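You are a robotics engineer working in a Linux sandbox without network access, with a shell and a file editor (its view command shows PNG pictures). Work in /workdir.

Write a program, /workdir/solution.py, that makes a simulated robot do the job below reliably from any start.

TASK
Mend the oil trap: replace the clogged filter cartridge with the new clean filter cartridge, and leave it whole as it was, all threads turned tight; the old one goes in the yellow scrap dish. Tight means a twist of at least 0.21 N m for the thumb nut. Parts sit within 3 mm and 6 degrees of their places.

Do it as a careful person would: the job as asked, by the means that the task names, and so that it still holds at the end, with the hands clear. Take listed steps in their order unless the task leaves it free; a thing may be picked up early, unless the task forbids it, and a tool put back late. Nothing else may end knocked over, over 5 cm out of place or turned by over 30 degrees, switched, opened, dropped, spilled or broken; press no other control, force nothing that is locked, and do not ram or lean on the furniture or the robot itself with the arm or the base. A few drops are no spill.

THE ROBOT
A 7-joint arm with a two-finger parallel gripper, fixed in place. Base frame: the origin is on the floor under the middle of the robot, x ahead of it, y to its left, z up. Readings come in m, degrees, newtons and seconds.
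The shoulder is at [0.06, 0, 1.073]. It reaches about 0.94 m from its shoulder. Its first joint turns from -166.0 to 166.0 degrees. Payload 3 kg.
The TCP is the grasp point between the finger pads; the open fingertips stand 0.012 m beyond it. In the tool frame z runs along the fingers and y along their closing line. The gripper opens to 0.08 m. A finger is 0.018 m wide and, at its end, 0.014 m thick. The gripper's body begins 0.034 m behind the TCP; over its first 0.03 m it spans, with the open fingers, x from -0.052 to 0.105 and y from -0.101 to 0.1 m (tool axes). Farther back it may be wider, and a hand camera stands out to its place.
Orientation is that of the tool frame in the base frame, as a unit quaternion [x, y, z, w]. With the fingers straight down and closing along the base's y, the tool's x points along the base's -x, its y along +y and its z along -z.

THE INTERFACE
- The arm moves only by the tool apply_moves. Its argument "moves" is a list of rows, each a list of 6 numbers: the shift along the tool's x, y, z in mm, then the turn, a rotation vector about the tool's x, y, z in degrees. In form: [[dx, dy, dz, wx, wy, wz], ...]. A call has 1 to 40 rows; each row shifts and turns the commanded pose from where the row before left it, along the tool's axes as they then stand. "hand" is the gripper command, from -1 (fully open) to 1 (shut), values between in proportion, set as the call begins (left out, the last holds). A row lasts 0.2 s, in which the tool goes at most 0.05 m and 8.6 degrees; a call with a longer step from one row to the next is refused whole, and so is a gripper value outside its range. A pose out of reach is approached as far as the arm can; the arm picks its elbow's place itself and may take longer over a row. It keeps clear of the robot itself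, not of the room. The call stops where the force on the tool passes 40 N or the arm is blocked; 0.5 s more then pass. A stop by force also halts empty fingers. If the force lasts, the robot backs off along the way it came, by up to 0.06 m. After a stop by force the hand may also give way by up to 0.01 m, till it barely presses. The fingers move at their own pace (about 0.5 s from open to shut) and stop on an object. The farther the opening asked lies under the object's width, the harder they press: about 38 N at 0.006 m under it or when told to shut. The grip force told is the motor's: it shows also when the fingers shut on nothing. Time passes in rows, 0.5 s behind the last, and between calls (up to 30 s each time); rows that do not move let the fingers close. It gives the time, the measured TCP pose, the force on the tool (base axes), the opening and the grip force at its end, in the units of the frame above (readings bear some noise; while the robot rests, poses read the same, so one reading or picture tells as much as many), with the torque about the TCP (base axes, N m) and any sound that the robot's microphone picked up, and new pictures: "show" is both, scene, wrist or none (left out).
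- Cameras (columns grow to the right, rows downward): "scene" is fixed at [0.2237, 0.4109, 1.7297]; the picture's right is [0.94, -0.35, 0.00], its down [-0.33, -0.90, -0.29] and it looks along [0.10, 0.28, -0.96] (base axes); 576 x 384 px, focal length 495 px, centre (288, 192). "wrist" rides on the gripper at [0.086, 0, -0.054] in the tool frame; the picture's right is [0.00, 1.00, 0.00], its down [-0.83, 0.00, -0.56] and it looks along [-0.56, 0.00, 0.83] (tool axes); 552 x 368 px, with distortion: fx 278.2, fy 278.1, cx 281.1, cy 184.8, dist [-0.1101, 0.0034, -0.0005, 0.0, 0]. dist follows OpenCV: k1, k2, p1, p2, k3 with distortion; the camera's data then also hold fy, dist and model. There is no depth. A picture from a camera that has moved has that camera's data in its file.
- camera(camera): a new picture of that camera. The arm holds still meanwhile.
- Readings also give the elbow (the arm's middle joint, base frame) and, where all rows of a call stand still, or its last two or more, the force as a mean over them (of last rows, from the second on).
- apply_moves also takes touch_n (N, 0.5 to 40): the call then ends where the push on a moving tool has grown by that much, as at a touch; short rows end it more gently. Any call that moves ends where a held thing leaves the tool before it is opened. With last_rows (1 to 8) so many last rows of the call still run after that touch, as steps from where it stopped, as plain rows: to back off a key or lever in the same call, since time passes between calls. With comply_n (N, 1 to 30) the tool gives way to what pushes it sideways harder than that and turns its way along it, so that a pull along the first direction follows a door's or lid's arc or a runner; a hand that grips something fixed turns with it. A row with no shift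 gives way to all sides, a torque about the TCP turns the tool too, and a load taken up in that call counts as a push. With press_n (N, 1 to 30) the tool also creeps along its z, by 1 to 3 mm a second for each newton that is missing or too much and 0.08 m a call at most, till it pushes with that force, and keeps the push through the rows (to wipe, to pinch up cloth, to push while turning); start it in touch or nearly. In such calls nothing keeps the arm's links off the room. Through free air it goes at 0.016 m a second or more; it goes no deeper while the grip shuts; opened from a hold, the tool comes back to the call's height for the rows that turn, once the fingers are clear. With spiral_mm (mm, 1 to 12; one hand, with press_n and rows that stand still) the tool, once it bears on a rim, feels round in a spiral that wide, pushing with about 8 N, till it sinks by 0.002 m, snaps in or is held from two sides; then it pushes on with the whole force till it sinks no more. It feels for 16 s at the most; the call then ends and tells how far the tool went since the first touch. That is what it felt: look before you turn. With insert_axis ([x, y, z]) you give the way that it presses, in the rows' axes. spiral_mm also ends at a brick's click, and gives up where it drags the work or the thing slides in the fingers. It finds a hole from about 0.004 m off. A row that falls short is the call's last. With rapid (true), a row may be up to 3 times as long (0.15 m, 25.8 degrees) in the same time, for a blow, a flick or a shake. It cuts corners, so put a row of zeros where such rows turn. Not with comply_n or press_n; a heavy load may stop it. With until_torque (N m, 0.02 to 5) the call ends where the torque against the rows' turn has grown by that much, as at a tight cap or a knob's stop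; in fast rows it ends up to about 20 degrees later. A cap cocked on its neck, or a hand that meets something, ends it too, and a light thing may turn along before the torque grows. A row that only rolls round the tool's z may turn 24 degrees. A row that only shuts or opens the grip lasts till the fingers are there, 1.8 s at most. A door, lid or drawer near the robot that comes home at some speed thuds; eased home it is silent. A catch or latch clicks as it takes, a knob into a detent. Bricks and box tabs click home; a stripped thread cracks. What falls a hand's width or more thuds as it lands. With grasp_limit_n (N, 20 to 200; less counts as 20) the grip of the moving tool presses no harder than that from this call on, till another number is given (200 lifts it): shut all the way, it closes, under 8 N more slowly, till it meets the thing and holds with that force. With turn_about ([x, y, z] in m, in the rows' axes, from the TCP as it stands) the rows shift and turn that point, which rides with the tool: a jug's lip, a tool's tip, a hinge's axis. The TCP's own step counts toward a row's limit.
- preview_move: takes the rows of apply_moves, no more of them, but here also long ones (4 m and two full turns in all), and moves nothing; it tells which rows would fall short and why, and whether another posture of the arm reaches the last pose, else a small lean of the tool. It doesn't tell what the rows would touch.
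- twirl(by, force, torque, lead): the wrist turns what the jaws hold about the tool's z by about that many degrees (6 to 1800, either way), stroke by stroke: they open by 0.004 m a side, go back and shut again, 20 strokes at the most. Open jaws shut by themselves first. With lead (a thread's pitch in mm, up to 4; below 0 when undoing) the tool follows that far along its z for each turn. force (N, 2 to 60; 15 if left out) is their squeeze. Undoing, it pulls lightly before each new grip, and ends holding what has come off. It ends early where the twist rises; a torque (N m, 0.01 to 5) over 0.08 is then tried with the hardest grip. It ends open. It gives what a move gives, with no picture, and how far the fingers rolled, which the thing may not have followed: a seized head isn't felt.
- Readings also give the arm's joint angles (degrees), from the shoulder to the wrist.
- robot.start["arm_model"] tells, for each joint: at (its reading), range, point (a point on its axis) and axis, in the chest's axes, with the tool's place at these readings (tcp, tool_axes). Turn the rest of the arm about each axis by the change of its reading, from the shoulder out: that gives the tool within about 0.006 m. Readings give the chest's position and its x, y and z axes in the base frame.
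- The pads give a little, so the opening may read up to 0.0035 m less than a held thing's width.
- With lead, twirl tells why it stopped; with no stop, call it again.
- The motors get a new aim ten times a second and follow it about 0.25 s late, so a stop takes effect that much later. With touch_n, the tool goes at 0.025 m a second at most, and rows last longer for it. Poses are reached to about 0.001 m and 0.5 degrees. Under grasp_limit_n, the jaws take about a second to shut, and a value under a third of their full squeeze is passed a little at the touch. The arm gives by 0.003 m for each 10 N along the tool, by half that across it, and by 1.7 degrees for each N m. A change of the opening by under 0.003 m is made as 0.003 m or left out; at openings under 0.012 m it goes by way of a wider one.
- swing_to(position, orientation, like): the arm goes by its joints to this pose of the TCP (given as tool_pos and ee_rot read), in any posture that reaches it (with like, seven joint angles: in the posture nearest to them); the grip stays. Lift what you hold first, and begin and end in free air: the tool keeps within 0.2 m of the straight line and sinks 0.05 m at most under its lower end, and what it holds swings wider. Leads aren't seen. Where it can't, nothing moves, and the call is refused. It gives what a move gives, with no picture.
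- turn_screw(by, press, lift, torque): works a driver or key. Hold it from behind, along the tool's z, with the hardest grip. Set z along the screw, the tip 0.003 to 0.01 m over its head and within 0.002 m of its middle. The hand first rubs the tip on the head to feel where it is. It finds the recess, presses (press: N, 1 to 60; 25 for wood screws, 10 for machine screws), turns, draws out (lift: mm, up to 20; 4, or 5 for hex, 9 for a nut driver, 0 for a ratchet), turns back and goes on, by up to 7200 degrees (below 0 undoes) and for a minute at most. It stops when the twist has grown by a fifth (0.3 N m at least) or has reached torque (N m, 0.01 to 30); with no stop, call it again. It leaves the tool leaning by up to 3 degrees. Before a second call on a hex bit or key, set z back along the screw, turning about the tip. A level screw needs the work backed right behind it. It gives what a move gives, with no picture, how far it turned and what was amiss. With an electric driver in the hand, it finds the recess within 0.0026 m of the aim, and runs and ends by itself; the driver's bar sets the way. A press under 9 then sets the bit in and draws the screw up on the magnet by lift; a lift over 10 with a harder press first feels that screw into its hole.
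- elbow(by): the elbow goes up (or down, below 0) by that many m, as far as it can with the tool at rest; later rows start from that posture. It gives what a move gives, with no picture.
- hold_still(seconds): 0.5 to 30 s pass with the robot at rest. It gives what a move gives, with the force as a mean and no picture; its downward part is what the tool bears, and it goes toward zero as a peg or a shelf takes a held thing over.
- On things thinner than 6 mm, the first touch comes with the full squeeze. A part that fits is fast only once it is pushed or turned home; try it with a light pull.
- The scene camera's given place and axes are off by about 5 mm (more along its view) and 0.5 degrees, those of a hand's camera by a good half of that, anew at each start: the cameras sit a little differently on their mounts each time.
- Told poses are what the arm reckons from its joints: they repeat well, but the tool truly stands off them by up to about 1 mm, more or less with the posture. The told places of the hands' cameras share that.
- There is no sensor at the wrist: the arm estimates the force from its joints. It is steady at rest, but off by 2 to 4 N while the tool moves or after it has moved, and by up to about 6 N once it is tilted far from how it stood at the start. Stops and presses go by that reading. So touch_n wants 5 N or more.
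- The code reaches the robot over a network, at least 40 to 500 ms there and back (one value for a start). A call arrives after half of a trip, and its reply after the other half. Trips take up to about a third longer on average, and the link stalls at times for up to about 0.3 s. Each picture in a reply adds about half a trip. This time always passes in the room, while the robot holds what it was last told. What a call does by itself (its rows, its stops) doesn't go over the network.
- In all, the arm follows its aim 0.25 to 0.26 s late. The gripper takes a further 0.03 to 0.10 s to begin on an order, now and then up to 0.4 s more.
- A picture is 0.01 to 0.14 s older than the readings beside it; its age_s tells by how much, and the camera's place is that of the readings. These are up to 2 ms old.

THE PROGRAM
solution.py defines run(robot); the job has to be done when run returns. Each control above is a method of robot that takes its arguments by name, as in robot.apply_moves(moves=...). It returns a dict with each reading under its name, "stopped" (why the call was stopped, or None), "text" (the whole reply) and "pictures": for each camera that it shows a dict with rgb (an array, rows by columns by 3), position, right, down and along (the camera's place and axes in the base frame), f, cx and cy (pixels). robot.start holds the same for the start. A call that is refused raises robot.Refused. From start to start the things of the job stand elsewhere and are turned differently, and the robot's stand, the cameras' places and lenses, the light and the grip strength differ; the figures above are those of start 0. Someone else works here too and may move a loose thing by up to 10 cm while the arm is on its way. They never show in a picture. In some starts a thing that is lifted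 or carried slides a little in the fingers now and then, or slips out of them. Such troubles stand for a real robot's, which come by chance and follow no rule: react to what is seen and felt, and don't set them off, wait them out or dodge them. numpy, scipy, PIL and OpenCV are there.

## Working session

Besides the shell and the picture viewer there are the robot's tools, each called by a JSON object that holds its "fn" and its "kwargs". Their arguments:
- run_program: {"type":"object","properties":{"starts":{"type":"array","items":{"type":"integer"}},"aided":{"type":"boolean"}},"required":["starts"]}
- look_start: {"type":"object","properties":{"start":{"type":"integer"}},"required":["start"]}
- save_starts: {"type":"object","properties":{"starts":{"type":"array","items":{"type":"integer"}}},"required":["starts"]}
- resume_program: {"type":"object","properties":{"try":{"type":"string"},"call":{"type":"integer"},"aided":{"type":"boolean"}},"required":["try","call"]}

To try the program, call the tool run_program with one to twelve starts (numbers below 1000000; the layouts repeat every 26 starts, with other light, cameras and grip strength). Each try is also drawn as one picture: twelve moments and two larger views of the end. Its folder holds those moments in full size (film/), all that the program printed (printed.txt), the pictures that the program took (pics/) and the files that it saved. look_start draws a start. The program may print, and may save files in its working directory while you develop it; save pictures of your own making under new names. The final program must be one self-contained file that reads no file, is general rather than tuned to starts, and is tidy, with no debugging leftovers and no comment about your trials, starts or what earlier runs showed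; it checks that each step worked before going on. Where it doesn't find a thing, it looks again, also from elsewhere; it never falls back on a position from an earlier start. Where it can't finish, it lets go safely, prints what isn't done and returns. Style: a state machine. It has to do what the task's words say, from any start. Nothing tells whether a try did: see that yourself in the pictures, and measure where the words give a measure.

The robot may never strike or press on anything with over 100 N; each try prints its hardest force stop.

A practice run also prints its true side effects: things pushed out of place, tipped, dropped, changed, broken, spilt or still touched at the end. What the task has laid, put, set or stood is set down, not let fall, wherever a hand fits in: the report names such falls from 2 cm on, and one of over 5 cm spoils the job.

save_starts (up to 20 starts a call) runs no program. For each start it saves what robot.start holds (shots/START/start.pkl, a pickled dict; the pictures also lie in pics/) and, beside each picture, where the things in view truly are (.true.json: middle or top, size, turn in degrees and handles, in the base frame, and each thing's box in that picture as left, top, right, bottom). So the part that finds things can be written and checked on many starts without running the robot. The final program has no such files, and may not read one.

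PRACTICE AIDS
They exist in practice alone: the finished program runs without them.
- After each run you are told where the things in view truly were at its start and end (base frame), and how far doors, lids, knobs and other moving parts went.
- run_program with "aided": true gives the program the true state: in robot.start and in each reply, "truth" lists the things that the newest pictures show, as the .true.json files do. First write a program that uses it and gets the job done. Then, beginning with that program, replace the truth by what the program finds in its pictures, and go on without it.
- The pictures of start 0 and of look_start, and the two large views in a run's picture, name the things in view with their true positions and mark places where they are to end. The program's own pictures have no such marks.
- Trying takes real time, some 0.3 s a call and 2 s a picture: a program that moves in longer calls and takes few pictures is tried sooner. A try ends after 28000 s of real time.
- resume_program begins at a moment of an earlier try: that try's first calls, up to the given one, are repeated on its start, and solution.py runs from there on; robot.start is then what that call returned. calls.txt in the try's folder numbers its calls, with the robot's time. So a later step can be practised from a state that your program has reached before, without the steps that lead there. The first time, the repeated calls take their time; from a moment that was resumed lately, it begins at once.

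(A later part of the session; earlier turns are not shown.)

```bash
cd /workdir && cat src/f_bench.py
```

```text
# ----------------------------------------------------------------- the bench

HAND_ROOM = 0.005  # the least room that a planned pose leaves round the hand
MAT_MARGIN = 0.075  # the mat under the board shows round it by this much at most
LEAFLET_FOOT = 0.19  # the leaflet stands at least this far behind the board's middle
LYING = tilted(90)
STAND_UP_PITCH = -28.0
TOPPLE = 14.0  # a hand that is short of room leaves out this much of a quarter turn, and the thing topples the rest
TILTS = {NUT: (0, TOPPLE, 90, 90 + TOPPLE, 180), CLEAN: (0, TOPPLE, 90), BOWL: (0, 90, 180)}  # for setting down
RIM_CLEARANCE = 0.0145  # a fallen thing may be gripped by its ends this much higher, as over the dish's rim
PUSH_OPENING, PUSH_LIFT, PUSH_STROKE = 0.04, 0.008, 0.03  # with which a finger pushes the bar over
BAR_OFFSETS = (0, 0.03, -0.03, 0.05, -0.05)  # from its middle, at which the loose bar may be gripped or touched
ROLLS = np.arange(ROLL_RANGE[0] + 5, ROLL_RANGE[1], 10)  # that are tried where the hand is free to turn


def thinned(places, count):
    """At most so many of the places: the first ones, and ever fewer of the later ones."""
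    return places[np.unique(np.geomspace(1, len(places) + 1, count).astype(int))[:-1] - 1]


def crosswise(held):
    """Which of the tool's x (0) and y (1) runs across the axis of a round thing that is held so."""
    return int(abs(held[1, 2]) < 0.7)


def nearest_first(places, here):
    turned = np.abs(wrap(bearing(places[:, :3, 0].T) - bearing(here[:3, 0])))
    return places[np.argsort(length((places - here)[:, :3, 3]) + 0.0007 * turned)]


class Thing:
    """A thing of the job. It rests on the bench, sits on the trap or is in the hand."""

    def __init__(self, name, shape, width=0.0, grip_height=0.0, seat=None, squeeze=200):
        self.name, self.shape, self.width, self.grip_height = name, shape, width, grip_height
        self.seat, self.squeeze = None if seat is None else frame(seat), squeeze
        self.holder, self.local = None, None
        self.fallen_at = None  # where it has dropped out of the fingers, until they have it true again
        self.outlined = not shape.glass  # whether its edges tell where the trap is, as they do until it is taken off

    @property
    def pose(self):
        """None as long as the thing has not been seen."""
        if self.holder is None:
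            return self.local
        return None if self.holder.pose is None else self.holder.pose @ self.local

    @property
    def middle(self):
        return carry(self.pose, self.shape.middle)

    @property
    def lying(self):
        return self.shape.lies(self.pose)

    @property
    def askew(self):
        return not close_by(self.pose, self.shape.levelled(self.pose), np.inf, 10 if self.shape is NUT else 5)

    @property
    def awry(self):
        """Whether a grip on it would not be true enough to fit it."""
        return self.askew or self.shape is NUT and lean(self.pose) > 45

    @property
    def fallen(self):
        return self.fallen_at is not None

    @property
    def tumbled(self):
        """Whether it is looked for in all attitudes; glass shows too faintly for that."""
        return self.fallen and not self.shape.glass

    def is_endwise(self, tool):
        """Whether the fingers of a tool close on its end faces."""
        return abs(tool[:3, 1] @ self.pose[:3, 2]) > 0.7

    def width_for(self, tool):
        return self.shape.height if self.is_endwise(tool) else self.width

    def opening_for(self, tool):
        return min(FULL_OPENING, self.width_for(tool) + (0.019 if self.shape.glass else 0.014))

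    def follow(self, tool, pose):
        """Where a tool belongs now that was placed for the thing at another pose."""
        if self.shape.round and not self.lying:
            return frame((self.pose - pose)[:3, 3]) @ tool
        return self.pose @ inverse(pose) @ tool

    def put(self, pose, holder=None):
        self.holder, self.local = holder, pose if holder is None else inverse(holder.pose) @ pose

    @contextmanager
    def supposed_at(self, place):
        actual = self.holder, self.local
        self.put(place)
        yield
        self.holder, self.local = actual

    def is_part_of(self, thing):
        return thing is self or thing is self.holder


class Bench:
    """What is known of the things, and the choice of grips and places that this allows."""

    def __init__(self):
        self.board = Thing("board", BOARD)
        self.dish = Thing("scrap dish", DISH)
        self.trap = Thing("oil trap", BASE, 0.026, BAR_SEAT + 0.0135)
        self.clean = Thing("clean cartridge", CLEAN, 0.038, 0.041, UP * RECESS_FLOOR, 25)
        self.clogged = Thing("clogged cartridge", CLOGGED, 0.038, 0.041, UP * RECESS_FLOOR, 25)
        self.bowl = Thing("bowl", BOWL, 0.058, 0.049, UP * RECESS_FLOOR, 25)
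        self.bar = Thing("clamp bar", BAR, 0.026, 0.0135, UP * BAR_SEAT)
        self.nuts = [Thing(name, NUT, 0.028, 0.0145, (side * STUD_SPACING, 0, NUT_SEAT))
                     for name, side in (("first thumb nut", -1), ("second thumb nut", 1))]
        for part in (self.clogged, self.bowl, self.bar, *self.nuts):
            part.holder, part.local = self.trap, part.seat
        self.things = [self.dish, self.trap, self.clean, self.clogged, self.bowl, self.bar, *self.nuts]
        self.mat_views = []
        self.blocked = []  # shapes and poses at which setting a thing down has failed
        self.barred = []  # leaning poses of the tool that the arm could not get into

    def others(self, thing):
        """The shapes and poses of all known things but this one and its parts."""
        return [(other.shape, other.pose) for other in self.things
                if not other.is_part_of(thing) and other.pose is not None]

    def whole(self, thing):
        """A thing's shape with the parts that sit on it."""
        shape = thing.shape
        for part in self.things:
            if part.holder is thing:
                shape = shape.with_part(part.shape, part.local, part.outlined)
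        return shape

    def fixtures(self, thing):
        """The board's peg, and the leaflet as near as it can be with the thing in front of it."""
        foot = LEAFLET_FOOT
        if thing.holder is None and thing.pose is not None:
            foot = max(foot, carry(inverse(self.board.pose) @ thing.pose, thing.shape.skin)[:, 1].max() + 0.006)
        return [(PEG, self.board.pose), (LEAFLET, self.board.pose @ frame((0, foot, 0)))]

    def obstacles(self, thing):
        """What a thing and the hand at it keep clear of, with the clogged cartridge's future place."""
        to_come = self.dish_places()[:1] if self.clogged.holder is self.trap and thing is not self.clogged else []
        return self.others(thing) + self.fixtures(thing) + [(CLOGGED, place) for place in to_come]

    def inside(self, thing, points):
        """How far inside a thing's footprint the points lie."""
        return -thing.shape.solids[0].beside(carry(inverse(thing.pose), points))

    def floor(self, points, thing=None):
        """The height of what a thing would stand on at these points."""
        height = BOARD_TOP - BOARD_THICKNESS * (self.inside(self.board, points) < -0.008)
        if thing not in (None, self.dish, self.trap):
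            ledges = [(self.trap, BLOCK_TOP), (self.bar, BAR.height)] * thing.fallen
            for support, top in [(self.dish, DISH_FLOOR), *ledges]:
                if support.pose is not None and support is not thing:
                    height = np.where(self.inside(support, points) > 0, support.pose[2, 3] + top, height)
        return height

    def could_be(self, thing, pose):
        """Whether a thing at a pose would touch the bench or another thing, without being sunk in any of them."""
        skin, middle = carry(pose, thing.shape.skin), carry(pose, thing.shape.middle)
        gaps = [(skin[:, 2] - self.floor(skin).min()).min(), max(0, (skin[:, 2] - self.floor(skin)).min())]
        for shape, place in self.others(thing):
            room = min(gap(thing.shape, pose, shape, place) + 0.001,
                       shape.distance(carry(inverse(place), middle)) - 0.005)
            gaps.append(max(0, room) if shape is DISH else room)
        return -0.0035 < min(gaps) < 0.005

    def bed(self, thing):
        """Takes a thing that seems nearly level for level, and one that seems nearly on the floor for on it."""
        if not thing.askew:
            pose = thing.shape.levelled(thing.pose)
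            height = underside(thing.shape, pose) - self.floor(thing.middle, thing)
            thing.put(raised(pose, -height * (abs(height) < 0.004)))

    def on_mat(self, points):
        """Whether a picture has shown the bare mat at these points."""
        return np.max([view.sample(view.project(points), view.mat) for view in self.mat_views], 0) > 0.5

    def room(self, thing, tool, opening=None):
        """The room round the open hand at a thing, counted up to 2 cm. The fingertips may seem to reach a little
        below a held thing."""
        hand = hand_shape(opening or thing.opening_for(tool))
        skin = carry(tool, hand.skin)
        behind_tips = skin[hand.skin[:, 2] < -0.03]
        lowest = skin[:, 2].min() + 0.0025 * (thing.holder not in (None, self.trap))
        gaps = [gap(hand, tool, shape, pose) for shape, pose in [*self.obstacles(thing), (BOARD, self.board.pose)]
                if carry(pose, shape.skin)[:, 2].max() > lowest and length((pose - tool)[:2, 3]) < shape.span + 0.16]
        return min(0.02, (behind_tips[:, 2] - self.floor(behind_tips)).min(), *gaps)

    def roomiest(self, thing, tools, roll=45, opening=None):
        """Those poses of the tool that are in reach and leave room, the best first."""
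        rated = [(self.room(thing, tool, opening), tool) for tool in tools
                 if in_reach(tool) and not any(close_by(tool, barred, 0.08, 20) for barred in self.barred)]
        rated.sort(key=lambda pair: abs(roll_of(pair[1]) - roll) * 2e-5 + abs(pair[1][2, 1]) * 0.03 - pair[0])
        return [tool for room, tool in rated if room >= HAND_ROOM]

    def grip(self, thing, heading, pitch):
        """The tool's pose for gripping a thing; a lying one is taken near its top or by both ends, by the upright
        hand with the fingertips higher than the board's peg. The hand tilts with a thing that is askew."""
        shape, axes, level = thing.shape, tool_axes(heading, pitch), thing.shape.levelled(thing.pose)
        if thing.lying:
            above_axis = 0.0025 if abs(pitch) > 5 and shape.round else max(0.0025, 0.0235 - shape.half_width)
            along = shape.middle if thing.is_endwise(axes) else max(shape.height - 0.017, shape.height / 1.5) * UP
            point = carry(level, along) - above_axis * axes[:, 2]
        else:
            height = max(thing.grip_height, 0.0015 + np.abs(axes[2]) @ (0.009, 0, FINGERTIP))
            point = carry(level, shape.middle) - shape.middle + height * UP
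        return thing.pose @ inverse(level) @ frame(point, axes)

    def grips(self, thing, steepest=40):
        """The grips that a thing allows where it is, the most upright first."""
        level, shifts = thing.shape.levelled(thing.pose), [np.zeros(3)]
        if not thing.shape.round:
            headings = bearing(level[:3, 0]) + np.array([0, 180])
        elif thing.lying:
            headings = bearing(level[:3, 2]) + np.arange(0, 360, 180 if thing.shape.glass else 90)
        else:
            headings = azimuth(thing.middle) + ROLLS
        if thing is self.bar and thing.holder is None:
            shifts = np.outer(BAR_OFFSETS, thing.pose[:3, 0])
        for pitch, shift in product(range(0, (10 if thing is self.trap else steepest) + 1, 10), shifts):
            tools = [frame(shift) @ self.grip(thing, heading, way) for heading in headings for way in {pitch, -pitch}]
            higher = [raised(tool, RIM_CLEARANCE) for tool in tools
                      if thing.fallen and thing.is_endwise(tool) and thing.shape.half_width > RIM_CLEARANCE]
            yield from (tool for tool in self.roomiest(thing, tools) or self.roomiest(thing, higher)
                        if gap(hand_shape(thing.opening_for(tool)), tool, thing.shape, thing.pose) > 0.003)

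    def touches(self, thing):
        """The poses at which one fingertip of the wide open hand lies on a thing, the most upright first."""
        shape = thing.shape
        summit = thing.middle + (shape.half_width * UP if thing.lying else shape.middle)
        if thing.askew and shape.round:
            summit = max(carry(thing.pose, shape.skin), key=lambda point: point[2])
        for pitch, offset in product((0, 20, -20, 40, -40, 55), [0] if shape.round else BAR_OFFSETS):
            top, headings = summit + offset * thing.pose[:3, 0], azimuth(thing.middle) + ROLLS
            if thing.lying and shape.round:
                headings = bearing(thing.pose[:3, 2]) + np.arange(0, 360, 180 if pitch else 10)
            tips = [(-0.009 * np.sign(pitch), side * (FULL_OPENING / 2 + 0.007), FINGERTIP) for side in (-1, 1)]
            tools = [frame(top, tool_axes(heading, pitch)) @ inverse(frame(tip))
                     for heading in headings for tip in tips]
            yield from self.roomiest(thing, tools, opening=FULL_OPENING)[:12]

    def righting_grips(self, thing):
        """The grips from which a swing of the hand stands a round thing up, or lays it down if it is on its head."""
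        level = thing.shape.levelled(thing.pose)
        if not thing.shape.round or lean(level) < 45:
            return []
        if thing.lying:
            grips = [self.grip(thing, bearing(-level[:3, 2]), STAND_UP_PITCH + short) for short in (0, TOPPLE)]
            return self.roomiest(thing, grips[:1]) or self.roomiest(thing, grips[1:] * (thing is self.clean))
        pitch = STAND_UP_PITCH + 90 - TOPPLE * (thing.shape is NUT)
        return self.roomiest(thing, [self.grip(thing, heading, pitch) for heading in azimuth(thing.middle) + ROLLS])

    def push_over(self, thing):
        """Where the stroke of the open hand begins and ends that tips the bar from its edge on to its underside, and
        where the bar then lies; None where there is no room for that."""
        if thing is not self.bar or thing.holder or not thing.lying or self.propped(thing):
            return None
        shape, way = thing.shape, -thing.pose[:3, 2]
        place = upright(*thing.pose[:3, 3] + shape.half_width * (way - UP), bearing(thing.pose[:3, 0]))
        if self.footing(shape, carry(place, shape.skin)[None])[0] > 0.02 \
                and all(gap(shape, place, *obstacle) > 0.012 for obstacle in self.obstacles(thing)):
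            for grip in self.grips(thing, 0):
                stroke = [frame(PUSH_LIFT * UP + share * PUSH_STROKE * way) @ grip for share in (0, 1)]
                if len(self.roomiest(thing, stroke, opening=PUSH_OPENING)) == 2:
                    return *stroke, place
        return None

    def propped(self, thing):
        """Whether a loose thing has come to rest on something else, or leaning against it."""
        return thing.askew or underside(thing.shape, thing.pose) > self.floor(thing.middle) + DISH_FLOOR + 0.006

    def handy(self, thing):
        """Whether a thing stands where the upright hand can take it."""
        return not thing.lying and not self.propped(thing) and next(self.grips(thing, 0), None) is not None

    def holds(self, thing, held, goal, roll=45):
        """The tool's poses that bring a thing, held so, to a goal; the best first."""
        spins = [0]
        if thing.shape.round and abs(goal[2, 2]) > 0.99:
            spins = roll - roll_of(goal @ inverse(held)) + np.arange(0, 360, 10)
        elif thing.shape.round:
            spins = np.array([0, 180]) - bearing(held[crosswise(held)])
        tools = goal @ yawed(spins) @ inverse(held)
        return self.roomiest(thing, tools, roll, thing.opening_for(thing.pose @ inverse(held)))

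    def hold_like(self, thing, goal, tool):
        """The hold nearest to this pose of the tool that brings a held thing to a goal."""
        if thing.shape.round:
            axis = crosswise(thing.local)
            goal = goal @ upright(0, 0, 0, bearing(tool[:3, axis] @ goal[:3, :3]) - bearing(thing.local[axis]))
        return goal @ inverse(thing.local)

    def footing(self, shape, outlines):
        """The room that the edges of the board, or of the mat, leave round each of a shape's outlines. On the mat,
        it counts for less toward the table's edge."""
        depth = self.inside(self.board, outlines)
        surroundings = outlines + 0.012 * (outlines - outlines.mean(1, keepdims=True)) / shape.span
        surroundings[..., 2] = BOARD_TOP - BOARD_THICKNESS
        on_mat = (depth.max(1) < -0.01) & (depth.min(1) > -MAT_MARGIN) & self.on_mat(surroundings).all(1)
        return np.where(on_mat, 0.021 + 0.1 * (MAT_MARGIN + depth.min(1)), np.minimum(0.05, 3 * depth.min(1)))

    def places(self, thing, tilt=0, taken=()):
        """Free places on the board or the mat for a thing at a tilt, the roomiest first."""
        shape = thing.shape
        points = grid(self.board.pose[:3, 3], 0.36, 0.01)
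        points[:, 2] = self.floor(points)
        points = points[(radius(points) > 0.4) & (radius(points) < 0.78)]
        attitudes = yawed([0] if shape.round and tilt % 180 == 0 else range(0, 360, 15), tilted(tilt))
        places = posed(points - UP * underside(shape, attitudes[0] @ frame(-shape.middle)), attitudes)
        places = places @ frame(-shape.middle)
        skin = shape.skin[::len(shape.skin) // 24]
        room = in_batches(lambda some: self.footing(shape, carry_all(some, skin)), places)
        places, room = places[room > 0.02], room[room > 0.02]
        outline = carry_all(places, skin)
        for other, pose in [*self.obstacles(thing), *self.blocked, *taken]:
            points = carry(inverse(pose), outline)
            for solid in other.solids:
                room = np.minimum(room, (solid.distance if lean(pose) > 45 else solid.beside)(points).min(1))
        far = np.maximum(radius(places[:, :3, 3]) - 0.7, 0)
        order = np.argsort(0.01 * length((places - self.trap.pose)[:, :2, 3]) + 0.3 * far - room)
        return places[order[room[order] > 0.012]]

    def righting_room(self, thing):
        """The room that the hand has for setting a thing right where it is, halved for a grip that falls short of
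        a quarter turn. It is 0 where the thing can only be taken elsewhere, and less where not even that."""
        if self.push_over(thing):
            return np.inf
        for grip in self.righting_grips(thing):
            return self.room(thing, grip) / (2 if lean(grip) > 160 else 1)
        return -np.inf if next(self.grips(thing, 0), None) is None else 0.0

    def parking(self, thing):
        """Places for a held thing, as upright as its grip allows, that leave room for the parts still to come off
        and for the clean cartridge. At each tilt, those where the hand is short of room come last."""
        taken, tool = [], thing.holder.pose
        for part in (self.bar, self.bowl):
            if part.holder is self.trap:
                taken += [(part.shape, place) for place in self.places(part, taken=taken)[:1]]
        waiting = self.clean.holder is None and self.clean.pose is not None and self.handy(self.clean)
        for tilt, reserved in product(TILTS.get(thing.shape, (0, 90)), [taken, []] if taken else [[]]):
            narrow = []
            for place in thinned(self.places(thing, tilt, reserved), 1500 if tilt % 180 else 150):
                for hold in self.holds(thing, thing.local, place, roll_of(tool))[:1]:
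                    room = self.room(thing, hold, thing.opening_for(tool))
                    with thing.supposed_at(thing.shape.levelled(place)):
                        if waiting and not self.handy(self.clean):
                            continue
                        room = room if tilt < 45 else self.righting_room(thing)
                    if room > 2 * HAND_ROOM:
                        yield place
                    elif room >= 0:
                        narrow.append((round(room, 3), place))
            yield from (place for _, place in sorted(narrow, key=lambda pair: -pair[0]))

    def dish_places(self):
        """Places for a cartridge on the dish's floor: standing, from its middle toward the robot, or else lying."""
        inward = -turn("z", azimuth(self.dish.middle))[:, 0]
        feet = self.dish.pose[:3, 3] + DISH_FLOOR * UP + np.outer([0, 0.01, 0.02, 0.03], inward)
        lying = posed(feet[:1] + CLOGGED.half_width * UP, yawed(range(0, 360, 45), LYING)) @ frame(-CLOGGED.middle)
        return [frame(foot) for foot in feet if self.inside(self.dish, foot) > 0.032] + [*lying]

    def stud_reach(self, pose):
        return radius(carry(pose, [nut.seat[:3, 3] for nut in self.nuts])).max()

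    def way_is_free(self, thing, place, fixed=()):
        """Whether a thing can go straight to a place without coming closer to the other things or the fixed ones."""
        path = [blend(thing.pose, place, share) for share in np.linspace(0, 1, 7)]
        for other in [*self.others(thing), *fixed]:
            gaps = [gap(thing.shape, pose, *other) for pose in path]
            if gaps[-1] < 0.003 or min(gaps) < min(0.008, gaps[0], gaps[-1]) - 0.001:
                return False
        return True

    def can_slide(self, thing, place):
        """Whether a thing can slide straight to a place, staying on the board or on the mat."""
        depth, present = (self.inside(self.board, carry(pose, thing.shape.skin)).min() for pose in (place, thing.pose))
        if underside(thing.shape, place) > BOARD_TOP - BOARD_THICKNESS / 2:
            return depth > min(0, present) and self.inside(self.board, carry(place, thing.shape.middle)) > 0.01 \
                and self.way_is_free(thing, place, self.fixtures(thing))
        return depth > -MAT_MARGIN and self.way_is_free(thing, place, [*self.fixtures(thing), (BOARD, self.board.pose)])

    def trap_place(self):
        """The nearest place for the trap at which both nuts are well in reach."""
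        here, footprint = self.trap.pose, BASE.solids[0].rim(0, 0.02)[0]
        for place in nearest_first(posed(grid(here[:3, 3], 0.16, 0.01), yawed(range(-24, 25, 8), here[:3, :3])), here):
            if self.stud_reach(place) < 0.78 and self.inside(self.board, carry(place, footprint)).min() > 0.003 \
                    and all(gap(BASE, place, *obstacle) > 0.02 for obstacle in self.obstacles(self.trap)) \
                    and self.way_is_free(self.trap, place):
                return place
        raise Trouble("there is no free place for the trap within reach")

    def way_out(self, thing):
        """A touch on a thing's top, and the nearest place where it is easily gripped to which that can draw it.
        A lying thing is drawn lengthways, so that it does not roll. None if there is no such way."""
        here, touches = thing.pose, [*islice(self.touches(thing), 40)]
        points = grid(here[:3, 3], 0.15, 0.012)
        if thing.lying and thing.shape.round:
            points = carry(here, np.outer(np.arange(-0.15, 0.15, 0.008), UP))
        for place in nearest_first(posed(points, [here]), here):
            if touches and self.can_slide(thing, place):
                with thing.supposed_at(place):
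                    room = max((self.room(thing, grip) for grip in self.grips(thing, 40 * thing.lying)), default=0)
                if room > (1.4 if thing.lying else 2) * HAND_ROOM:
                    shifts = [frame((place - here)[:3, 3] * share) for share in np.linspace(1, 0.1, 7)]
                    for touch in touches:
                        if all(self.roomiest(thing, [shift @ touch], opening=FULL_OPENING) for shift in shifts):
                            return touch, place
        return None

    def can_get_at(self, thing):
        return next(self.grips(thing), None) is not None or self.way_out(thing) is not None
```

```bash
cd /workdir && cat src/g_eyes.py src/j_job.py
```

```text
# ------------------------------------------------------------------ the eyes

SURROUNDINGS = Solid(0, 0, (0.39, 0.21), at=(0, -0.025))  # where things are looked for, in the board's frame
ROLLING_ROOM = 0.05  # a thing that has fallen is looked for so much farther out
SEARCH_STEP = 2.5  # px between the poses that a search tries
WIDE_STEP = 0.004  # the least distance between them in a wide search
TUMBLE_STEP = 0.005  # and the distance between them in a search through all attitudes
BOARD_BRIGHTNESS = (80, 120)  # grey levels of the board for which the paints are made
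# Shares of a shape's crisp support: no need to look further; more than chance gives a free fit; enough to go by.
SURE, PLAIN_TO_SEE, FOUND = 0.85, 0.78, 0.6


class Eyes:
    """Finds the things in the cameras' pictures and notes their poses."""

    def __init__(self, robot, arm, bench):
        self.robot, self.arm, self.bench = robot, arm, bench
        self.corrections = {"scene": np.eye(4), "wrist": np.eye(4)}  # of the cameras' told places
        self.gains = {"scene": 1.0, "wrist": 1.0}
        self.depth_doubt = 0.006  # of the hand's camera, until it is calibrated

    def view(self, camera="wrist"):
        view = View(self.robot.camera(camera=camera)["pictures"][camera])
        view.pose = view.pose @ self.corrections[camera]
        view.gain = self.gains[camera] = self.gain_for(view) or self.gains[camera]
        return view

    def gain_for(self, view):
        """The gain that gives the board its usual brightness; None where too little of it shows."""
        if self.bench.board.pose is None:
            return None
        pixels = view.project(carry(self.bench.board.pose, BOARD.spots))
        if view.covers(pixels).sum() < 16:
            return None
        light = np.percentile(view.sample(pixels[None, view.covers(pixels)])[..., 1], 40) + 1
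        return float(np.clip(light, *BOARD_BRIGHTNESS) / light)

    def blockers(self, view, thing):
        """What may stand between a camera and a thing: the other things, and the hand or its fingers."""
        rides = close_by(view.pose, self.arm.pose, 0.15, np.inf)
        hand = Shape(finger_solids(self.arm.width)) if rides else hand_shape(FULL_OPENING)
        return [(hand, self.arm.pose), *self.bench.others(thing)]

    def best(self, view, thing, poses, spread, axes=np.eye(3), wary=False):
        """Support, as a share of a crisp one, and pose of the best fit that begins at one of the poses."""
        fits, shape = [(0.0, None)], self.bench.whole(thing)
        for pose in poses:
            yaws = not shape.round or shape.lies(pose)
            support, pose = settle(view, shape, pose, np.multiply(spread, (1, 1, 1, 1, 1, yaws)), axes,
                                   self.blockers(view, thing))
            if wary and thing.shape in (CLEAN, CLOGGED, BOWL):
                support *= view.stands_out(shape, inverse(view.pose) @ pose[None])[0]
            fits.append((support, pose))
        support, pose = max(fits, key=lambda pair: pair[0])
        return support / shape.crisp, pose

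    def match_board(self, view):
        ray = view.pose[:3, 2]
        centre = view.pose[:3, 3] + ray * (BOARD_TOP - view.pose[2, 3]) / ray[2]
        rough = likeliest(view, BOARD, grid(centre, 0.6, 0.02), yawed(range(0, 180, 6)), 5, 0.07, False)
        poses = [pose for near in rough for pose in likeliest(
            view, BOARD, grid(near[:3, 3], 0.04, 0.004), yawed(range(-10, 11), near[:3, :3]), 1)]
        return self.best(view, self.bench.board, poses, (0.01, 0.01, 0, 0, 0, 3))

    def find_board(self, view):
        fits = []
        for gain in (1.0, 0.6, 1.6):
            view.gain = gain
            fits.append(self.match_board(view))
        support, pose = max(fits, key=lambda pair: pair[0])
        if support < FOUND:
            return False
        self.bench.board.put(pose if pose[:3, 1] @ (pose[:3, 3] - SHOULDER) > 0 else pose @ upright(0, 0, 0, 180))
        view.gain = self.gain_for(view) or 1.0
        self.bench.mat_views.append(view)
        return True

    def stances(self, view, thing, centre, step, swing):
        """For each way in which a thing can rest: its attitudes, and how high its middle then is."""
        shape = thing.shape
        if not shape.round:
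            turns = np.arange(-swing, swing, np.degrees(step / shape.span))
            turns += 0 if thing.pose is None else bearing(thing.pose[:3, 0])
            on_edge = thing.fallen or thing.pose is not None and thing.lying
            return [(yawed(turns), shape.middle[2])] + [(yawed(turns - 90, LYING), shape.half_width)] * bool(on_edge)
        stances = [(yawed([0]), shape.middle[2])]
        if shape is NUT and thing.fallen:
            stances.append((yawed([0], tilted(180)), shape.middle[2]))
        if shape in (CLEAN, CLOGGED) or shape is BOWL and (thing.fallen or thing.lying):
            turns = bearing(view.pose[:3, 3] - centre) + np.arange(-90, 90, np.degrees(step / shape.middle[2]))
            stances.append((yawed(turns, LYING), shape.half_width))
        return stances

    def search(self, view, thing, centre, reach, swing=90):
        """Support and pose of the best match for a thing at rest within reach of a point."""
        bench, shape, wide = self.bench, self.bench.whole(thing), reach > 0.05
        fine = SEARCH_STEP * length(view.pose[:3, 3] - centre) / view.focal[0]
        step = max(fine, WIDE_STEP * wide)
        points = grid(centre, reach, step)
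        points[:, 2] = bench.floor(points, thing)
        points = points[SURROUNDINGS.beside(carry(inverse(bench.board.pose), points)) < ROLLING_ROOM * thing.fallen]
        others = [other for other in bench.things if other.pose is not None and other is not bench.dish
                  and other.holder is not self.arm and not other.is_part_of(thing)]
        hand, tool = self.blockers(view, thing)[0]
        into = inverse(tool)
        points = points[~(hand.hides(carry(into, points + shape.middle), carry(into, view.pose[:3, 3]), 0.005) & wide)]
        for other in others * (thing is not bench.trap):
            middles, eye = (carry(inverse(other.pose), point) for point in (points + shape.middle, view.pose[:3, 3]))
            points = points[(other.shape.distance(middles) > 0.005) & ~(other.shape.hides(middles, eye) & wide)]
        doubt = self.depth_doubt * (fine < 0.003)
        points = np.vstack([points + UP * height for height in np.unique(np.arange(-2, 3) * doubt * (not wide))])
        coarse = view.shrunk(fine / step)
        poses = [self.same_way(thing, pose) for attitudes, height in self.stances(view, thing, centre, step, swing)
                 for pose in likeliest(coarse, shape, points + UP * height, attitudes @ frame(-shape.middle),
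                                       *((12, shape.span / 4) if wide else (4,)))
                 if all(gap(shape, pose, other.shape, other.pose) > -0.004 for other in others)]
        return self.best(view, thing, poses, (0.005, 0.005, doubt, 0, 0, 5), wary=wide)

    def match(self, view, thing, centre=None, reach=0.13):
        """Support and pose of a thing where it was or, unless it is plainly there, round about. One view is too
        little to find a tumbled thing anew."""
        fits = [(0.0, None)]
        if thing.pose is not None:
            starts = [frame(shift) @ thing.pose for shift in grid(0, 0.003 * thing.shape.glass, 0.002)]
            height, tilt = (0.001, 1.5) if thing.askew else (self.depth_doubt, 0)
            fits.append(self.best(view, thing, starts, (0.003, 0.003, height, tilt, tilt, 2)))
            if thing.tumbled:
                return fits[-1]
            if fits[-1][0] < SURE or self.depth_doubt:
                fits.append(self.search(view, thing, thing.middle, 0.02, 8))
        if max(support for support, _ in fits) < (FOUND if thing.shape.glass else SURE):
            fits.append(self.search(view, thing, thing.middle if centre is None else centre, reach))
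        return max(fits, key=lambda pair: pair[0])

    def spot(self, view, thing, centre=None, reach=0.13):
        """Notes where a thing shows, and gives the support; 0 where it does not show."""
        support, pose = self.match(view, thing, centre, reach)
        if support < FOUND:
            return 0.0
        thing.put(pose)
        return support

    def perches(self, thing, centre, reach):
        """The points within reach at which a thing's middle can be while it touches the bench or another thing."""
        points = grid(centre, reach, TUMBLE_STEP)
        points[:, 2] = self.bench.floor(points)
        points = np.vstack([points + UP * height for height in np.arange(0, STUD_TOP + BAR.height, TUMBLE_STEP)])
        room = points[:, 2] - self.bench.floor(points)
        for shape, pose in self.bench.others(thing):
            room = np.minimum(room, np.maximum(shape.distance(carry(inverse(pose), points)), 0.01 * (shape is DISH)))
        return points[(room > 0.004) & (room < np.hypot(thing.shape.span, thing.shape.middle[2]) + TUMBLE_STEP)]

    def spot_tumbled(self, looks, thing, centre, reach):
        """Notes where a fallen thing shows, in whatever attitude, from views on different sides of a point. Gives
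        the support; 0 where it does not show."""
        shape = thing.shape
        starts = likeliest_tumbled([view.shrunk(0.7) for view, _ in looks], shape, self.perches(thing, centre, reach))
        starts += [pose for view, _ in looks for support, pose in [self.search(view, thing, centre, reach)] if support]
        fits = [settle_in(looks, shape, start) for start in starts]
        for support, pose in sorted(fits, key=lambda pair: -pair[0]):
            if support >= FOUND * shape.crisp and self.bench.could_be(thing, pose):
                thing.put(self.same_way(thing, pose))
                self.bench.bed(thing)
                return support / shape.crisp
        return 0.0

    def same_way(self, thing, pose):
        """Only a nut shows which end is its top. Other things stand upright unless they are known not to; if they
        lie, it is the end that it was, or the end that points away from where they have toppled."""
        if thing.shape is NUT:
            return pose
        origin = next(place for place in (thing.fallen_at, thing.pose, self.bench.board.pose) if place is not None)
        if thing.shape.lies(pose):
            top = origin[:3, 2] if lean(origin) > 45 else carry(pose, thing.shape.middle) - origin[:3, 3]
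        else:
            top = -UP if lean(origin) > 170 else UP
        return pose if pose[:3, 2] @ top > 0 else thing.shape.flipped(pose)

    def see_held(self, view, thing):
        """Notes how a thing sits in the fingers. Its weight may have drawn it down; that it has been knocked askew
        is believed only where nothing else fits."""
        if thing.shape.glass:
            return
        tool, spread = self.arm.pose, (0.0005, 0.0005, 0.0015, 0.3, 0.5, 0.3)
        sunk = np.outer(np.arange(-0.002, 0.018, 0.001), -tool[2, :3] * (1, 0, 1))
        askew = np.array([*product(np.arange(-0.012, 0.0121, 0.001), [0], np.arange(-0.006, 0.018, 0.001))])
        support, pose = self.best(view, thing, [thing.pose], spread, tool[:3, :3])
        for shifts, angles, least in ((sunk, [0], FOUND), (askew, range(-24, 25, 2), SURE)):
            if shifts is sunk or support < SURE:
                stances = [tool @ frame(axes=turn("y", angle)) @ thing.local for angle in angles]
                starts = likeliest(view, thing.shape, shifts @ tool[:3, :3].T, stances, 3, 0.002)
                other_support, other_pose = self.best(view, thing, starts, spread, tool[:3, :3])
                if other_support > max(least, support + 0.08):
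                    support, pose = other_support, other_pose
        if support >= FOUND:
            thing.put(pose, self.arm)

    def see_seated(self, view, part):
        """Whether a part shows where it is thought to sit on the trap."""
        support, pose = self.best(view, part, [part.pose], (0.001, 0.001, 0.001, 0, 0, 1))
        return support >= FOUND and close_by(pose, part.pose, 0.003)

    def see_fallen_in(self, view, part):
        """Whether a fallen part shows on its seat or caught a little above it; notes where."""
        trap = self.bench.trap
        seat = trap.pose @ part.seat
        starts = [raised(seat, height) for height in np.arange(0, 0.02, 0.0035)]
        support, pose = self.best(view, part, starts, (0.002, 0.002, 0.002, 0, 0, 1))
        if support < FOUND or length((pose - seat)[:2, 3]) > 0.006:
            return False
        part.put(pose, trap)
        return True

    def gauge(self, looks, nut):
        """Where a nut is on its stud, from views on different sides of it; None if it does not show."""
        def placed(view):
            return lambda x: inverse(view.pose) @ frame(x) @ nut.pose

        sightings = [Sighting(view, NUT, placed(view), [(shape, inverse(view.pose) @ pose) for shape, pose in blockers])
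                     for view, blockers in looks]
        fits = []
        for start in 0.0025 * np.vstack([np.zeros(3), np.eye(3), -np.eye(3)]):
            shift = fit(sightings, [0.003] * 3, (6, 4, 2, 2), start)
            fits.append((np.mean([sighting.support(shift) for sighting in sightings]), shift))
        support, shift = max(fits, key=lambda pair: pair[0])
        return frame(shift) @ nut.pose if support >= FOUND * NUT.crisp else None

    def calibrate(self, looks):
        """Finds how the hand's camera really sits, from views of the trap and where each of them puts it."""
        trap = self.bench.trap
        slopes = np.vstack([np.hstack([-view.pose[:3, :3], np.eye(3)[:, :2]]) for view, _ in looks])
        rough = np.linalg.lstsq(slopes, np.concatenate([pose[:3, 3] - UP * BOARD_TOP for _, pose in looks]), None)[0]
        start = upright(*rough[3:], BOARD_TOP, bearing(trap.pose[:3, 0]))

        def block(x):
            return start @ upright(x[6], x[7], 0, x[8])

        def placed(view):
            return lambda x: inverse(view.pose @ nudge(x[:6])) @ block(x)

        sightings = [Sighting(view, self.bench.whole(trap), placed(view)) for view, _ in looks]
        x = fit(sightings, [0.005] * 3 + [0.3] * 3 + [0.003, 0.003, 2], (8, 6, 4, 3, 2, 2), np.r_[rough[:3], [0] * 6])
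        if min(sighting.support(x) for sighting in sightings) < FOUND * BASE.crisp:
            return False
        self.corrections["wrist"] = self.corrections["wrist"] @ nudge(x[:6])
        self.depth_doubt = 0.0
        trap.put(block(x))
        for view, _ in looks:
            view.pose = view.pose @ nudge(x[:6])
            self.bench.mat_views.append(view)
        return True

    def align_scene(self, shift):
        """Moves the scene camera, and what it has found, by its error."""
        view = self.bench.mat_views[0]
        self.corrections["scene"] = self.corrections["scene"] @ frame(view.pose[:3, :3].T @ shift)
        view.pose = frame(shift) @ view.pose
        for thing in (self.bench.board, self.bench.dish, self.bench.clean):
            if thing.pose is not None:
                thing.put(frame(shift) @ thing.pose)


# ------------------------------------------------------------------- the job

STUD_REACH = 0.797  # the upright hand can turn a nut up to this far from the shoulder
ATTEMPTS = 8  # at each step


class State(Enum):
    SURVEY = "find the things"
    CALIBRATE = "measure the trap"
    READY_CARTRIDGE = "stand the clean cartridge within reach"
    BRING_TRAP_NEAR = "bring the trap within reach"
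    UNDO_NUTS = "take off the thumb nuts"
    LIFT_BAR = "take off the clamp bar"
    LIFT_BOWL = "take off the bowl"
    SCRAP_CLOGGED = "put the clogged cartridge in the scrap dish"
    FIT_CLEAN = "fit the clean cartridge"
    GATHER = "gather the fallen parts"
    FIT_BOWL = "fit the bowl"
    FIT_BAR = "fit the clamp bar"
    FIT_NUTS = "screw on the thumb nuts"
    TIGHTEN = "tighten the thumb nuts"
    PUT_TRAP_BACK = "put the trap back"
    INSPECT = "check the work"
    RECOVER = "recover"
    GIVE_UP = "give up"
    DONE = "done"


STEPS = list(State)[:list(State).index(State.RECOVER)]


class Job:
    """The state machine. Each state has a method of its name, which gives the next state."""

    def __init__(self, robot):
        self.robot, self.handling = robot, Handling(robot)
        self.arm, self.bench, self.eyes = self.handling.arm, self.handling.bench, self.handling.eyes
        self.threads = Threads(self.handling)
        self.state = self.step = State.SURVEY
        self.failures = dict.fromkeys(STEPS, 0)
        self.trap_in_scene = self.trap_home = None

    def advance(self):
        if self.state in STEPS:
            self.step = self.state
        try:
            self.state = getattr(self, self.state.name.lower())()
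        except (Trouble, self.robot.Refused) as trouble:
            print(f"Trying to {self.step.value}: {trouble}.")
            self.failures[self.step] += 1
            self.state = State.RECOVER if self.failures[self.step] < ATTEMPTS else State.GIVE_UP

    def survey(self):
        bench, eyes = self.bench, self.eyes
        self.arm.note(self.robot.hold_still(seconds=0.5))
        self.arm.aim = self.arm.pose
        for aside in (0, -40, 40):
            if aside:
                self.handling.straighten(aside)
            view = eyes.view("scene")
            if bench.board.pose is not None or eyes.find_board(view):
                for thing in (bench.trap, bench.dish, bench.clean):
                    if thing.pose is None:
                        eyes.spot(view, thing, bench.board.middle, 0.4)
            if all(thing.pose is not None for thing in bench.things):
                break
        if bench.board.pose is None:
            raise Trouble("the board is not to be found")
        self.trap_in_scene = bench.trap.pose
        return State.CALIBRATE

    def calibrate(self):
        trap, looks = self.bench.trap, []
        self.arm.fingers(FULL_OPENING)
        self.handling.straighten()
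        if trap.pose is None:
            self.handling.seek(trap)
        for roll in (-60, 60, 175):
            self.handling.travel(drawn_in(frame((*trap.middle[:2], BOARD_TOP + 0.172),
                                                tool_axes(azimuth(trap.middle) + roll))))
            view = self.eyes.view()
            if not self.eyes.spot(view, trap):
                self.handling.seek(trap)
                raise Trouble("the trap is not where it was")
            looks.append((view, trap.pose))
        if not self.eyes.calibrate(looks):
            raise Trouble("the views of the trap do not agree")
        if self.trap_in_scene is not None and close_by(trap.pose, self.trap_in_scene, 0.025):
            self.eyes.align_scene((trap.pose - self.trap_in_scene)[:3, 3] * (1, 1, 0))
        self.trap_in_scene = None
        for thing in (self.bench.dish, self.bench.clean):
            if thing.pose is None:
                self.handling.seek(thing)
        return State.READY_CARTRIDGE

    def ready_cartridge(self):
        for _ in range(4):
            if self.handling.held is None and self.bench.handy(self.bench.clean):
                return State.BRING_TRAP_NEAR
            self.handling.shift(self.bench.clean)
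        raise Trouble("the clean cartridge does not come to stand")

    def bring_trap_near(self):
        bench = self.bench
        if self.trap_home is None:
            self.trap_home = bench.trap.pose
        if bench.stud_reach(bench.trap.pose) > STUD_REACH:
            self.handling.carry_trap(bench.trap_place())
        if bench.stud_reach(bench.trap.pose) > STUD_REACH:
            raise Trouble("a thumb nut is still out of reach")
        return State.UNDO_NUTS

    def undo_nuts(self):
        for nut in self.bench.nuts:
            if nut.holder is self.bench.trap:
                self.threads.undo(nut)
            self.lay_aside(nut)
        return State.LIFT_BAR

    def lay_aside(self, part):
        """Parks a part. One that has fallen is set right, as far as the hand can get at it for now."""
        bench = self.bench
        for _ in range(5):
            if part.holder is None and (not part.fallen or bench.handy(part) or not bench.can_get_at(part)):
                break
            self.handling.shift(part)

    def lift_bar(self):
        self.lay_aside(self.bench.bar)
        return State.LIFT_BOWL

    def lift_bowl(self):
        self.lay_aside(self.bench.bowl)
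        return State.SCRAP_CLOGGED

    def scrapped(self):
        bench = self.bench
        return bench.clogged.holder is None and bench.inside(bench.dish, bench.clogged.middle) > 0.015

    def scrap_clogged(self):
        """A cartridge that has merely fallen into the dish is taken up again and set down in its middle."""
        bench = self.bench
        if not self.scrapped() or bench.clogged.fallen and next(bench.grips(bench.clogged), None) is not None:
            self.handling.fetch(bench.clogged, bench.dish_places)
            self.handling.set_down(bench.clogged, bench.dish_places, bench.dish)
        if not self.scrapped():
            raise Trouble("the clogged cartridge is not in the dish")
        return State.FIT_CLEAN

    def fit_clean(self):
        self.handling.seat(self.bench.clean, entry=0.018, push=20)
        return State.GATHER

    def gather(self):
        """While the trap is open, the hand has the most room round it."""
        bench = self.bench
        for part in sorted((bench.bowl, bench.bar, *bench.nuts), key=lambda part: part.holder is None):
            self.lay_aside(part)
        return State.FIT_BOWL

    def fit_bowl(self):
        self.handling.seat(self.bench.bowl, entry=BLOCK_TOP - RECESS_FLOOR)
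        return State.FIT_BAR

    def fit_bar(self):
        self.handling.seat(self.bench.bar, entry=STUD_TOP - BAR_SEAT)
        return State.FIT_NUTS

    def fit_nuts(self):
        for nut in self.bench.nuts[::-1]:
            self.handling.seat(nut, entry=STUD_TOP - NUT_SEAT, rest=THREAD_LENGTH)
            if height_of(nut) > 0.0005:
                self.threads.run_down(nut, 0.00025)
        return State.TIGHTEN

    def tighten(self):
        for nut in self.bench.nuts:
            self.threads.tighten(nut)
        for nut in self.bench.nuts:
            self.threads.nip_up(nut)
        return State.PUT_TRAP_BACK

    def put_trap_back(self):
        trap = self.bench.trap
        if not close_by(trap.pose, self.trap_home, 0.01, 6) and self.bench.way_is_free(trap, self.trap_home):
            self.handling.carry_trap(self.trap_home)
        return State.INSPECT

    def inspect(self):
        bench, handling = self.bench, self.handling
        for thing in (bench.dish, bench.clogged):
            handling.seek(thing)
        if not self.scrapped():
            self.step = State.SCRAP_CLOGGED
            raise Trouble("the clogged cartridge is no longer in the dish")
        handling.seek(bench.trap)
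        view = self.eyes.view()
        for part in (bench.bar, *bench.nuts):
            if not self.eyes.see_seated(view, part):
                raise Trouble(f"the {part.name} does not show in its place")
        print("The oil trap is mended, and the clogged cartridge is in the scrap dish.")
        return State.DONE

    def recover(self):
        """Takes stock after a mishap, and goes back to the step that it came in."""
        handling, held = self.handling, self.handling.held
        self.arm.aim = self.arm.pose
        if held and not handling.grasps(held):
            handling.trace(held)
        elif held is self.bench.trap:
            handling.put_down_here(held)
        elif self.bowl_meets_cartridge():
            held.local = held.shape.flipped(held.local)
        if self.arm.cramped:
            handling.straighten()
        handling.withdraw()
        if handling.missing:
            handling.seek(handling.missing)
        return self.step

    def bowl_meets_cartridge(self):
        """Whether the held bowl bears on top of the fitted cartridge, as it does only with its closed end."""
        bowl, clean = self.bench.bowl, self.bench.clean
        return self.handling.held is bowl and clean.holder is self.bench.trap \
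            and close_by(bowl.pose, raised(clean.pose, CLEAN.height + 0.004), 0.01, np.inf)

    def give_up(self):
        """Sets down what the hand holds, draws the hand back, and tells what is left to do."""
        handling, held = self.handling, self.handling.held
        self.arm.aim = self.arm.pose
        for set_down in [handling.shift] * 2 * (held is not self.bench.trap) + [handling.put_down_here]:
            with suppress(Trouble, self.robot.Refused):
                if handling.held and handling.grasps(held):
                    set_down(held)
        with suppress(self.robot.Refused):
            if not (handling.held and handling.grasps(held)):
                self.arm.fingers(max(self.arm.width, FULL_OPENING / 2))
            handling.withdraw(LOOKOUT_HEIGHT)
        print("Not done:", "; ".join(step.value for step in STEPS[STEPS.index(self.step):]) + ".")
        return State.DONE


def run(robot):
    job = Job(robot)
    while job.state is not State.DONE:
        job.advance()
```

```bash
cd /workdir && cat src/d_find.py; ls runs | tail -5; ls runs/$(ls runs | tail -1)
```

```text
def spun(poses, degrees):
    """The poses, each turned about its own z by its angle."""
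    turns = np.tile(np.eye(4), (len(poses), 1, 1))
    turns[:, :3, :3] = Rotation.from_rotvec(np.outer(degrees, UP), degrees=True).as_matrix()
    return poses @ turns


def grid(centre, reach, step):
    """Points on a level disc."""
    line = step * np.arange(-(reach // step), reach // step + 1)
    shifts = np.stack(np.meshgrid(line, line, 0), -1).reshape(-1, 3)
    return centre + shifts[length(shifts) <= reach]


def posed(points, attitudes):
    """Poses at each of the points, turned like each of the attitudes."""
    poses = np.tile(attitudes, (len(points), 1, 1, 1))
    poses[:, :, :3, 3] = points[:, None]
    return poses.reshape(-1, 4, 4)


def yawed(angles, axes=np.eye(3)):
    """Poses at the origin: the axes, turned about the vertical by each of the angles."""
    return np.array([frame(axes=turn("z", angle) @ axes) for angle in angles])


def in_batches(rate, items):
    """Rates many items a batch at a time, to spare memory."""
    return np.concatenate([rate(some) for some in np.array_split(items, len(items) // 2000 + 1)])


def likeliest(view, shape, shifts, stances, count=5, spacing=0.005, outlined=True):
    """Weighs each of the stances, moved by each of the shifts. Gives the poses at which the picture looks most like
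    the shape, no two of them close together."""
    stances, painted = np.array(stances), view.painted(shape.paint)

    def poses(picks):
        moved = stances[picks % len(stances)]
        moved[:, :3, 3] += shifts[picks // len(stances)]
        return moved

    def eyes(picks):
        moved = poses(picks)
        return np.einsum("nji,nj->ni", moved[:, :3, :3], view.pose[:3, 3] - moved[:, :3, 3])

    def as_seen(picks):
        seen = inverse(view.pose) @ poses(picks)
        return spun(seen, bearing(eyes(picks).T)) if shape.round else seen

    def shown(picks):
        return view.covers(view.project(carry_all(poses(picks), shape.middle[None])[:, 0]), 0)

    def by_colour(picks):
        seen = as_seen(picks)
        pixels = view.pixels(carry_all(seen, shape.spots))
        share = view.sample(pixels, painted).sum(1) / np.maximum(view.covers(pixels, 0).sum(1), 0.8 * len(shape.spots))
        return share * view.stands_out(shape, seen) if shape.glass else share

    def by_outline(picks):
        seen = as_seen(picks)
        return view.likeness(carry_all(seen, points), carry_all(seen, ways) - seen[:, None, :3, 3])

    kept = np.flatnonzero(in_batches(shown, np.arange(len(shifts) * len(stances))))
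    if not len(kept):
        return []
    score = in_batches(by_colour, kept)
    if outlined:
        sights = in_batches(eyes, kept)
        eye = np.median(sights, 0)
        if shape.round:
            eye = np.array([np.median(length(sights[:, :2])), 0, eye[2]])
        points, ways = (part[::max(1, len(part) // 70)] for part in shape.edges(eye))
        best = np.argsort(-score)[:max(1, np.sum(score > 0.6 * score.max()))]
        kept, score = kept[best], score[best] * in_batches(by_outline, kept[best])
    found, feet = [], in_batches(lambda picks: poses(picks)[:, :3, 3].copy(), kept)
    while len(found) < count and score.max() > 0:
        found.extend(poses(kept[[score.argmax()]]))
        score[length(feet - found[-1][:3, 3]) < spacing] = 0
    return found


def tumbles(shape):
    """Attitudes in which a shape leans every way."""
    if shape.round:
        return np.vstack([yawed(360 * shares(1 + 360 * np.sin(np.radians(tilt)), 15), tilted(tilt))
                          for tilt in range(0, 181 if shape is NUT else 91, 15)])
    return np.vstack([yawed(360 * shares(360 * np.cos(np.radians(slope)), 7), turn("xy", (roll, slope)))
                      for slope in range(4, 70, 8) for roll in (-45, 0, 45, 90)])


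def likeliest_tumbled(views, shape, middles, count=16):
    """Weighs all attitudes at those of the middles that have the shape's colour. Gives the poses at which all the
    pictures look most like the shape."""
    core = copy(shape)
    core.spots = shape.middle + 0.004 * np.vstack([np.eye(3), -np.eye(3)])
    painted = [view.painted(shape.paint) for view in views]

    def by_colour(poses, spots):
        return np.mean([view.sample(view.project(carry_all(poses, spots)), paint).mean(1)
                        for view, paint in zip(views, painted)], 0)

    def as_blob(poses):
        return by_colour(poses, core.spots) * np.mean([view.stands_out(core, inverse(view.pose) @ poses)
                                                       for view in views], 0)

    def by_outline(poses, view):
        seen = inverse(view.pose) @ poses
        points, ways = (part[::max(1, len(part) // 50)] for part in shape.edges(inverse(seen[0])[:3, 3]))
        return view.likeness(carry_all(seen, points), carry_all(seen, ways) - seen[:, None, :3, 3])

    middles = middles[np.argsort(-in_batches(as_blob, posed(middles - shape.middle, yawed([0]))))[:1000]]
    rated = []
    for attitude in tumbles(shape):
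        poses = posed(middles, [attitude]) @ frame(-shape.middle)
        colour = by_colour(poses, shape.spots)
        best = np.argsort(-colour, kind="stable")[:500 if shape.round else 40]
        score = colour[best] * np.mean([by_outline(poses[best], view) for view in views], 0)
        rated.append((score.max(), poses[best[score.argmax()]]))
    return [pose for _, pose in sorted(rated, key=lambda pair: -pair[0])[:count]]


def settle_in(looks, shape, pose):
    """Support and pose of a shape's best fit near a pose, in several views with their blockers; it may turn any way."""
    pivot = pose @ frame(shape.middle)

    def placed(view):
        return lambda x: inverse(view.pose) @ pivot @ nudge(x) @ frame(-shape.middle)

    sightings = [Sighting(view, shape, placed(view), [(other, inverse(view.pose) @ place) for other, place in blockers])
                 for view, blockers in looks]
    x = fit(sightings, [0.005] * 3 + [15, 15, 1e-7 if shape.round else 15], (6, 5, 4, 3, 2, 2))
    pose = pivot @ nudge(x) @ frame(-shape.middle)
    supports = sorted(sighting.support(x) * sighting.view.coloured(shape, pose) for sighting in sightings)
    return np.mean(supports[-2:]), pose


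def settle(view, shape, pose, spread, axes=np.eye(3), blockers=(), reaches=(5, 3, 2)):
    """Support and pose of a shape's best fit near a pose; it may shift along and turn about the axes by spread."""
    pivot = frame(carry(pose, shape.middle), axes)
    into, rest = inverse(view.pose), inverse(pivot) @ pose
    sighting = Sighting(view, shape, lambda x: into @ pivot @ nudge(x) @ rest,
                        [(other, into @ place) for other, place in blockers])
    x = fit([sighting], np.maximum(spread, 1e-7), reaches)
    return sighting.support(x), pivot @ nudge(x) @ rest
075_start508
075_start509
075_start510
075_start511
076_start505
calls.txt
film
film.png
log.txt
mat.pkl
pics
printed.txt
raw.pk
solution.py
st_000_SURVEY.pkl
st_002_CALIBRATE.pkl
st_012_READY_CARTRIDGE.pkl
st_017_RECOVER.pkl
st_018_READY_CARTRIDGE.pkl
st_023_RECOVER.pkl
st_024_READY_CARTRIDGE.pkl
st_029_RECOVER.pkl
st_030_READY_CARTRIDGE.pkl
st_035_RECOVER.pkl
st_036_READY_CARTRIDGE.pkl
st_041_RECOVER.pkl
st_042_READY_CARTRIDGE.pkl
st_047_RECOVER.pkl
st_048_READY_CARTRIDGE.pkl
st_053_RECOVER.pkl
st_054_READY_CARTRIDGE.pkl
st_059_GIVE_UP.pkl
v_002.pkl
v_008.pkl
v_010.pkl
v_012.pkl
v_015.pkl
v_021.pkl
v_027.pkl
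v_033.pkl
v_039.pkl
v_045.pkl
v_051.pkl
v_057.pkl
```

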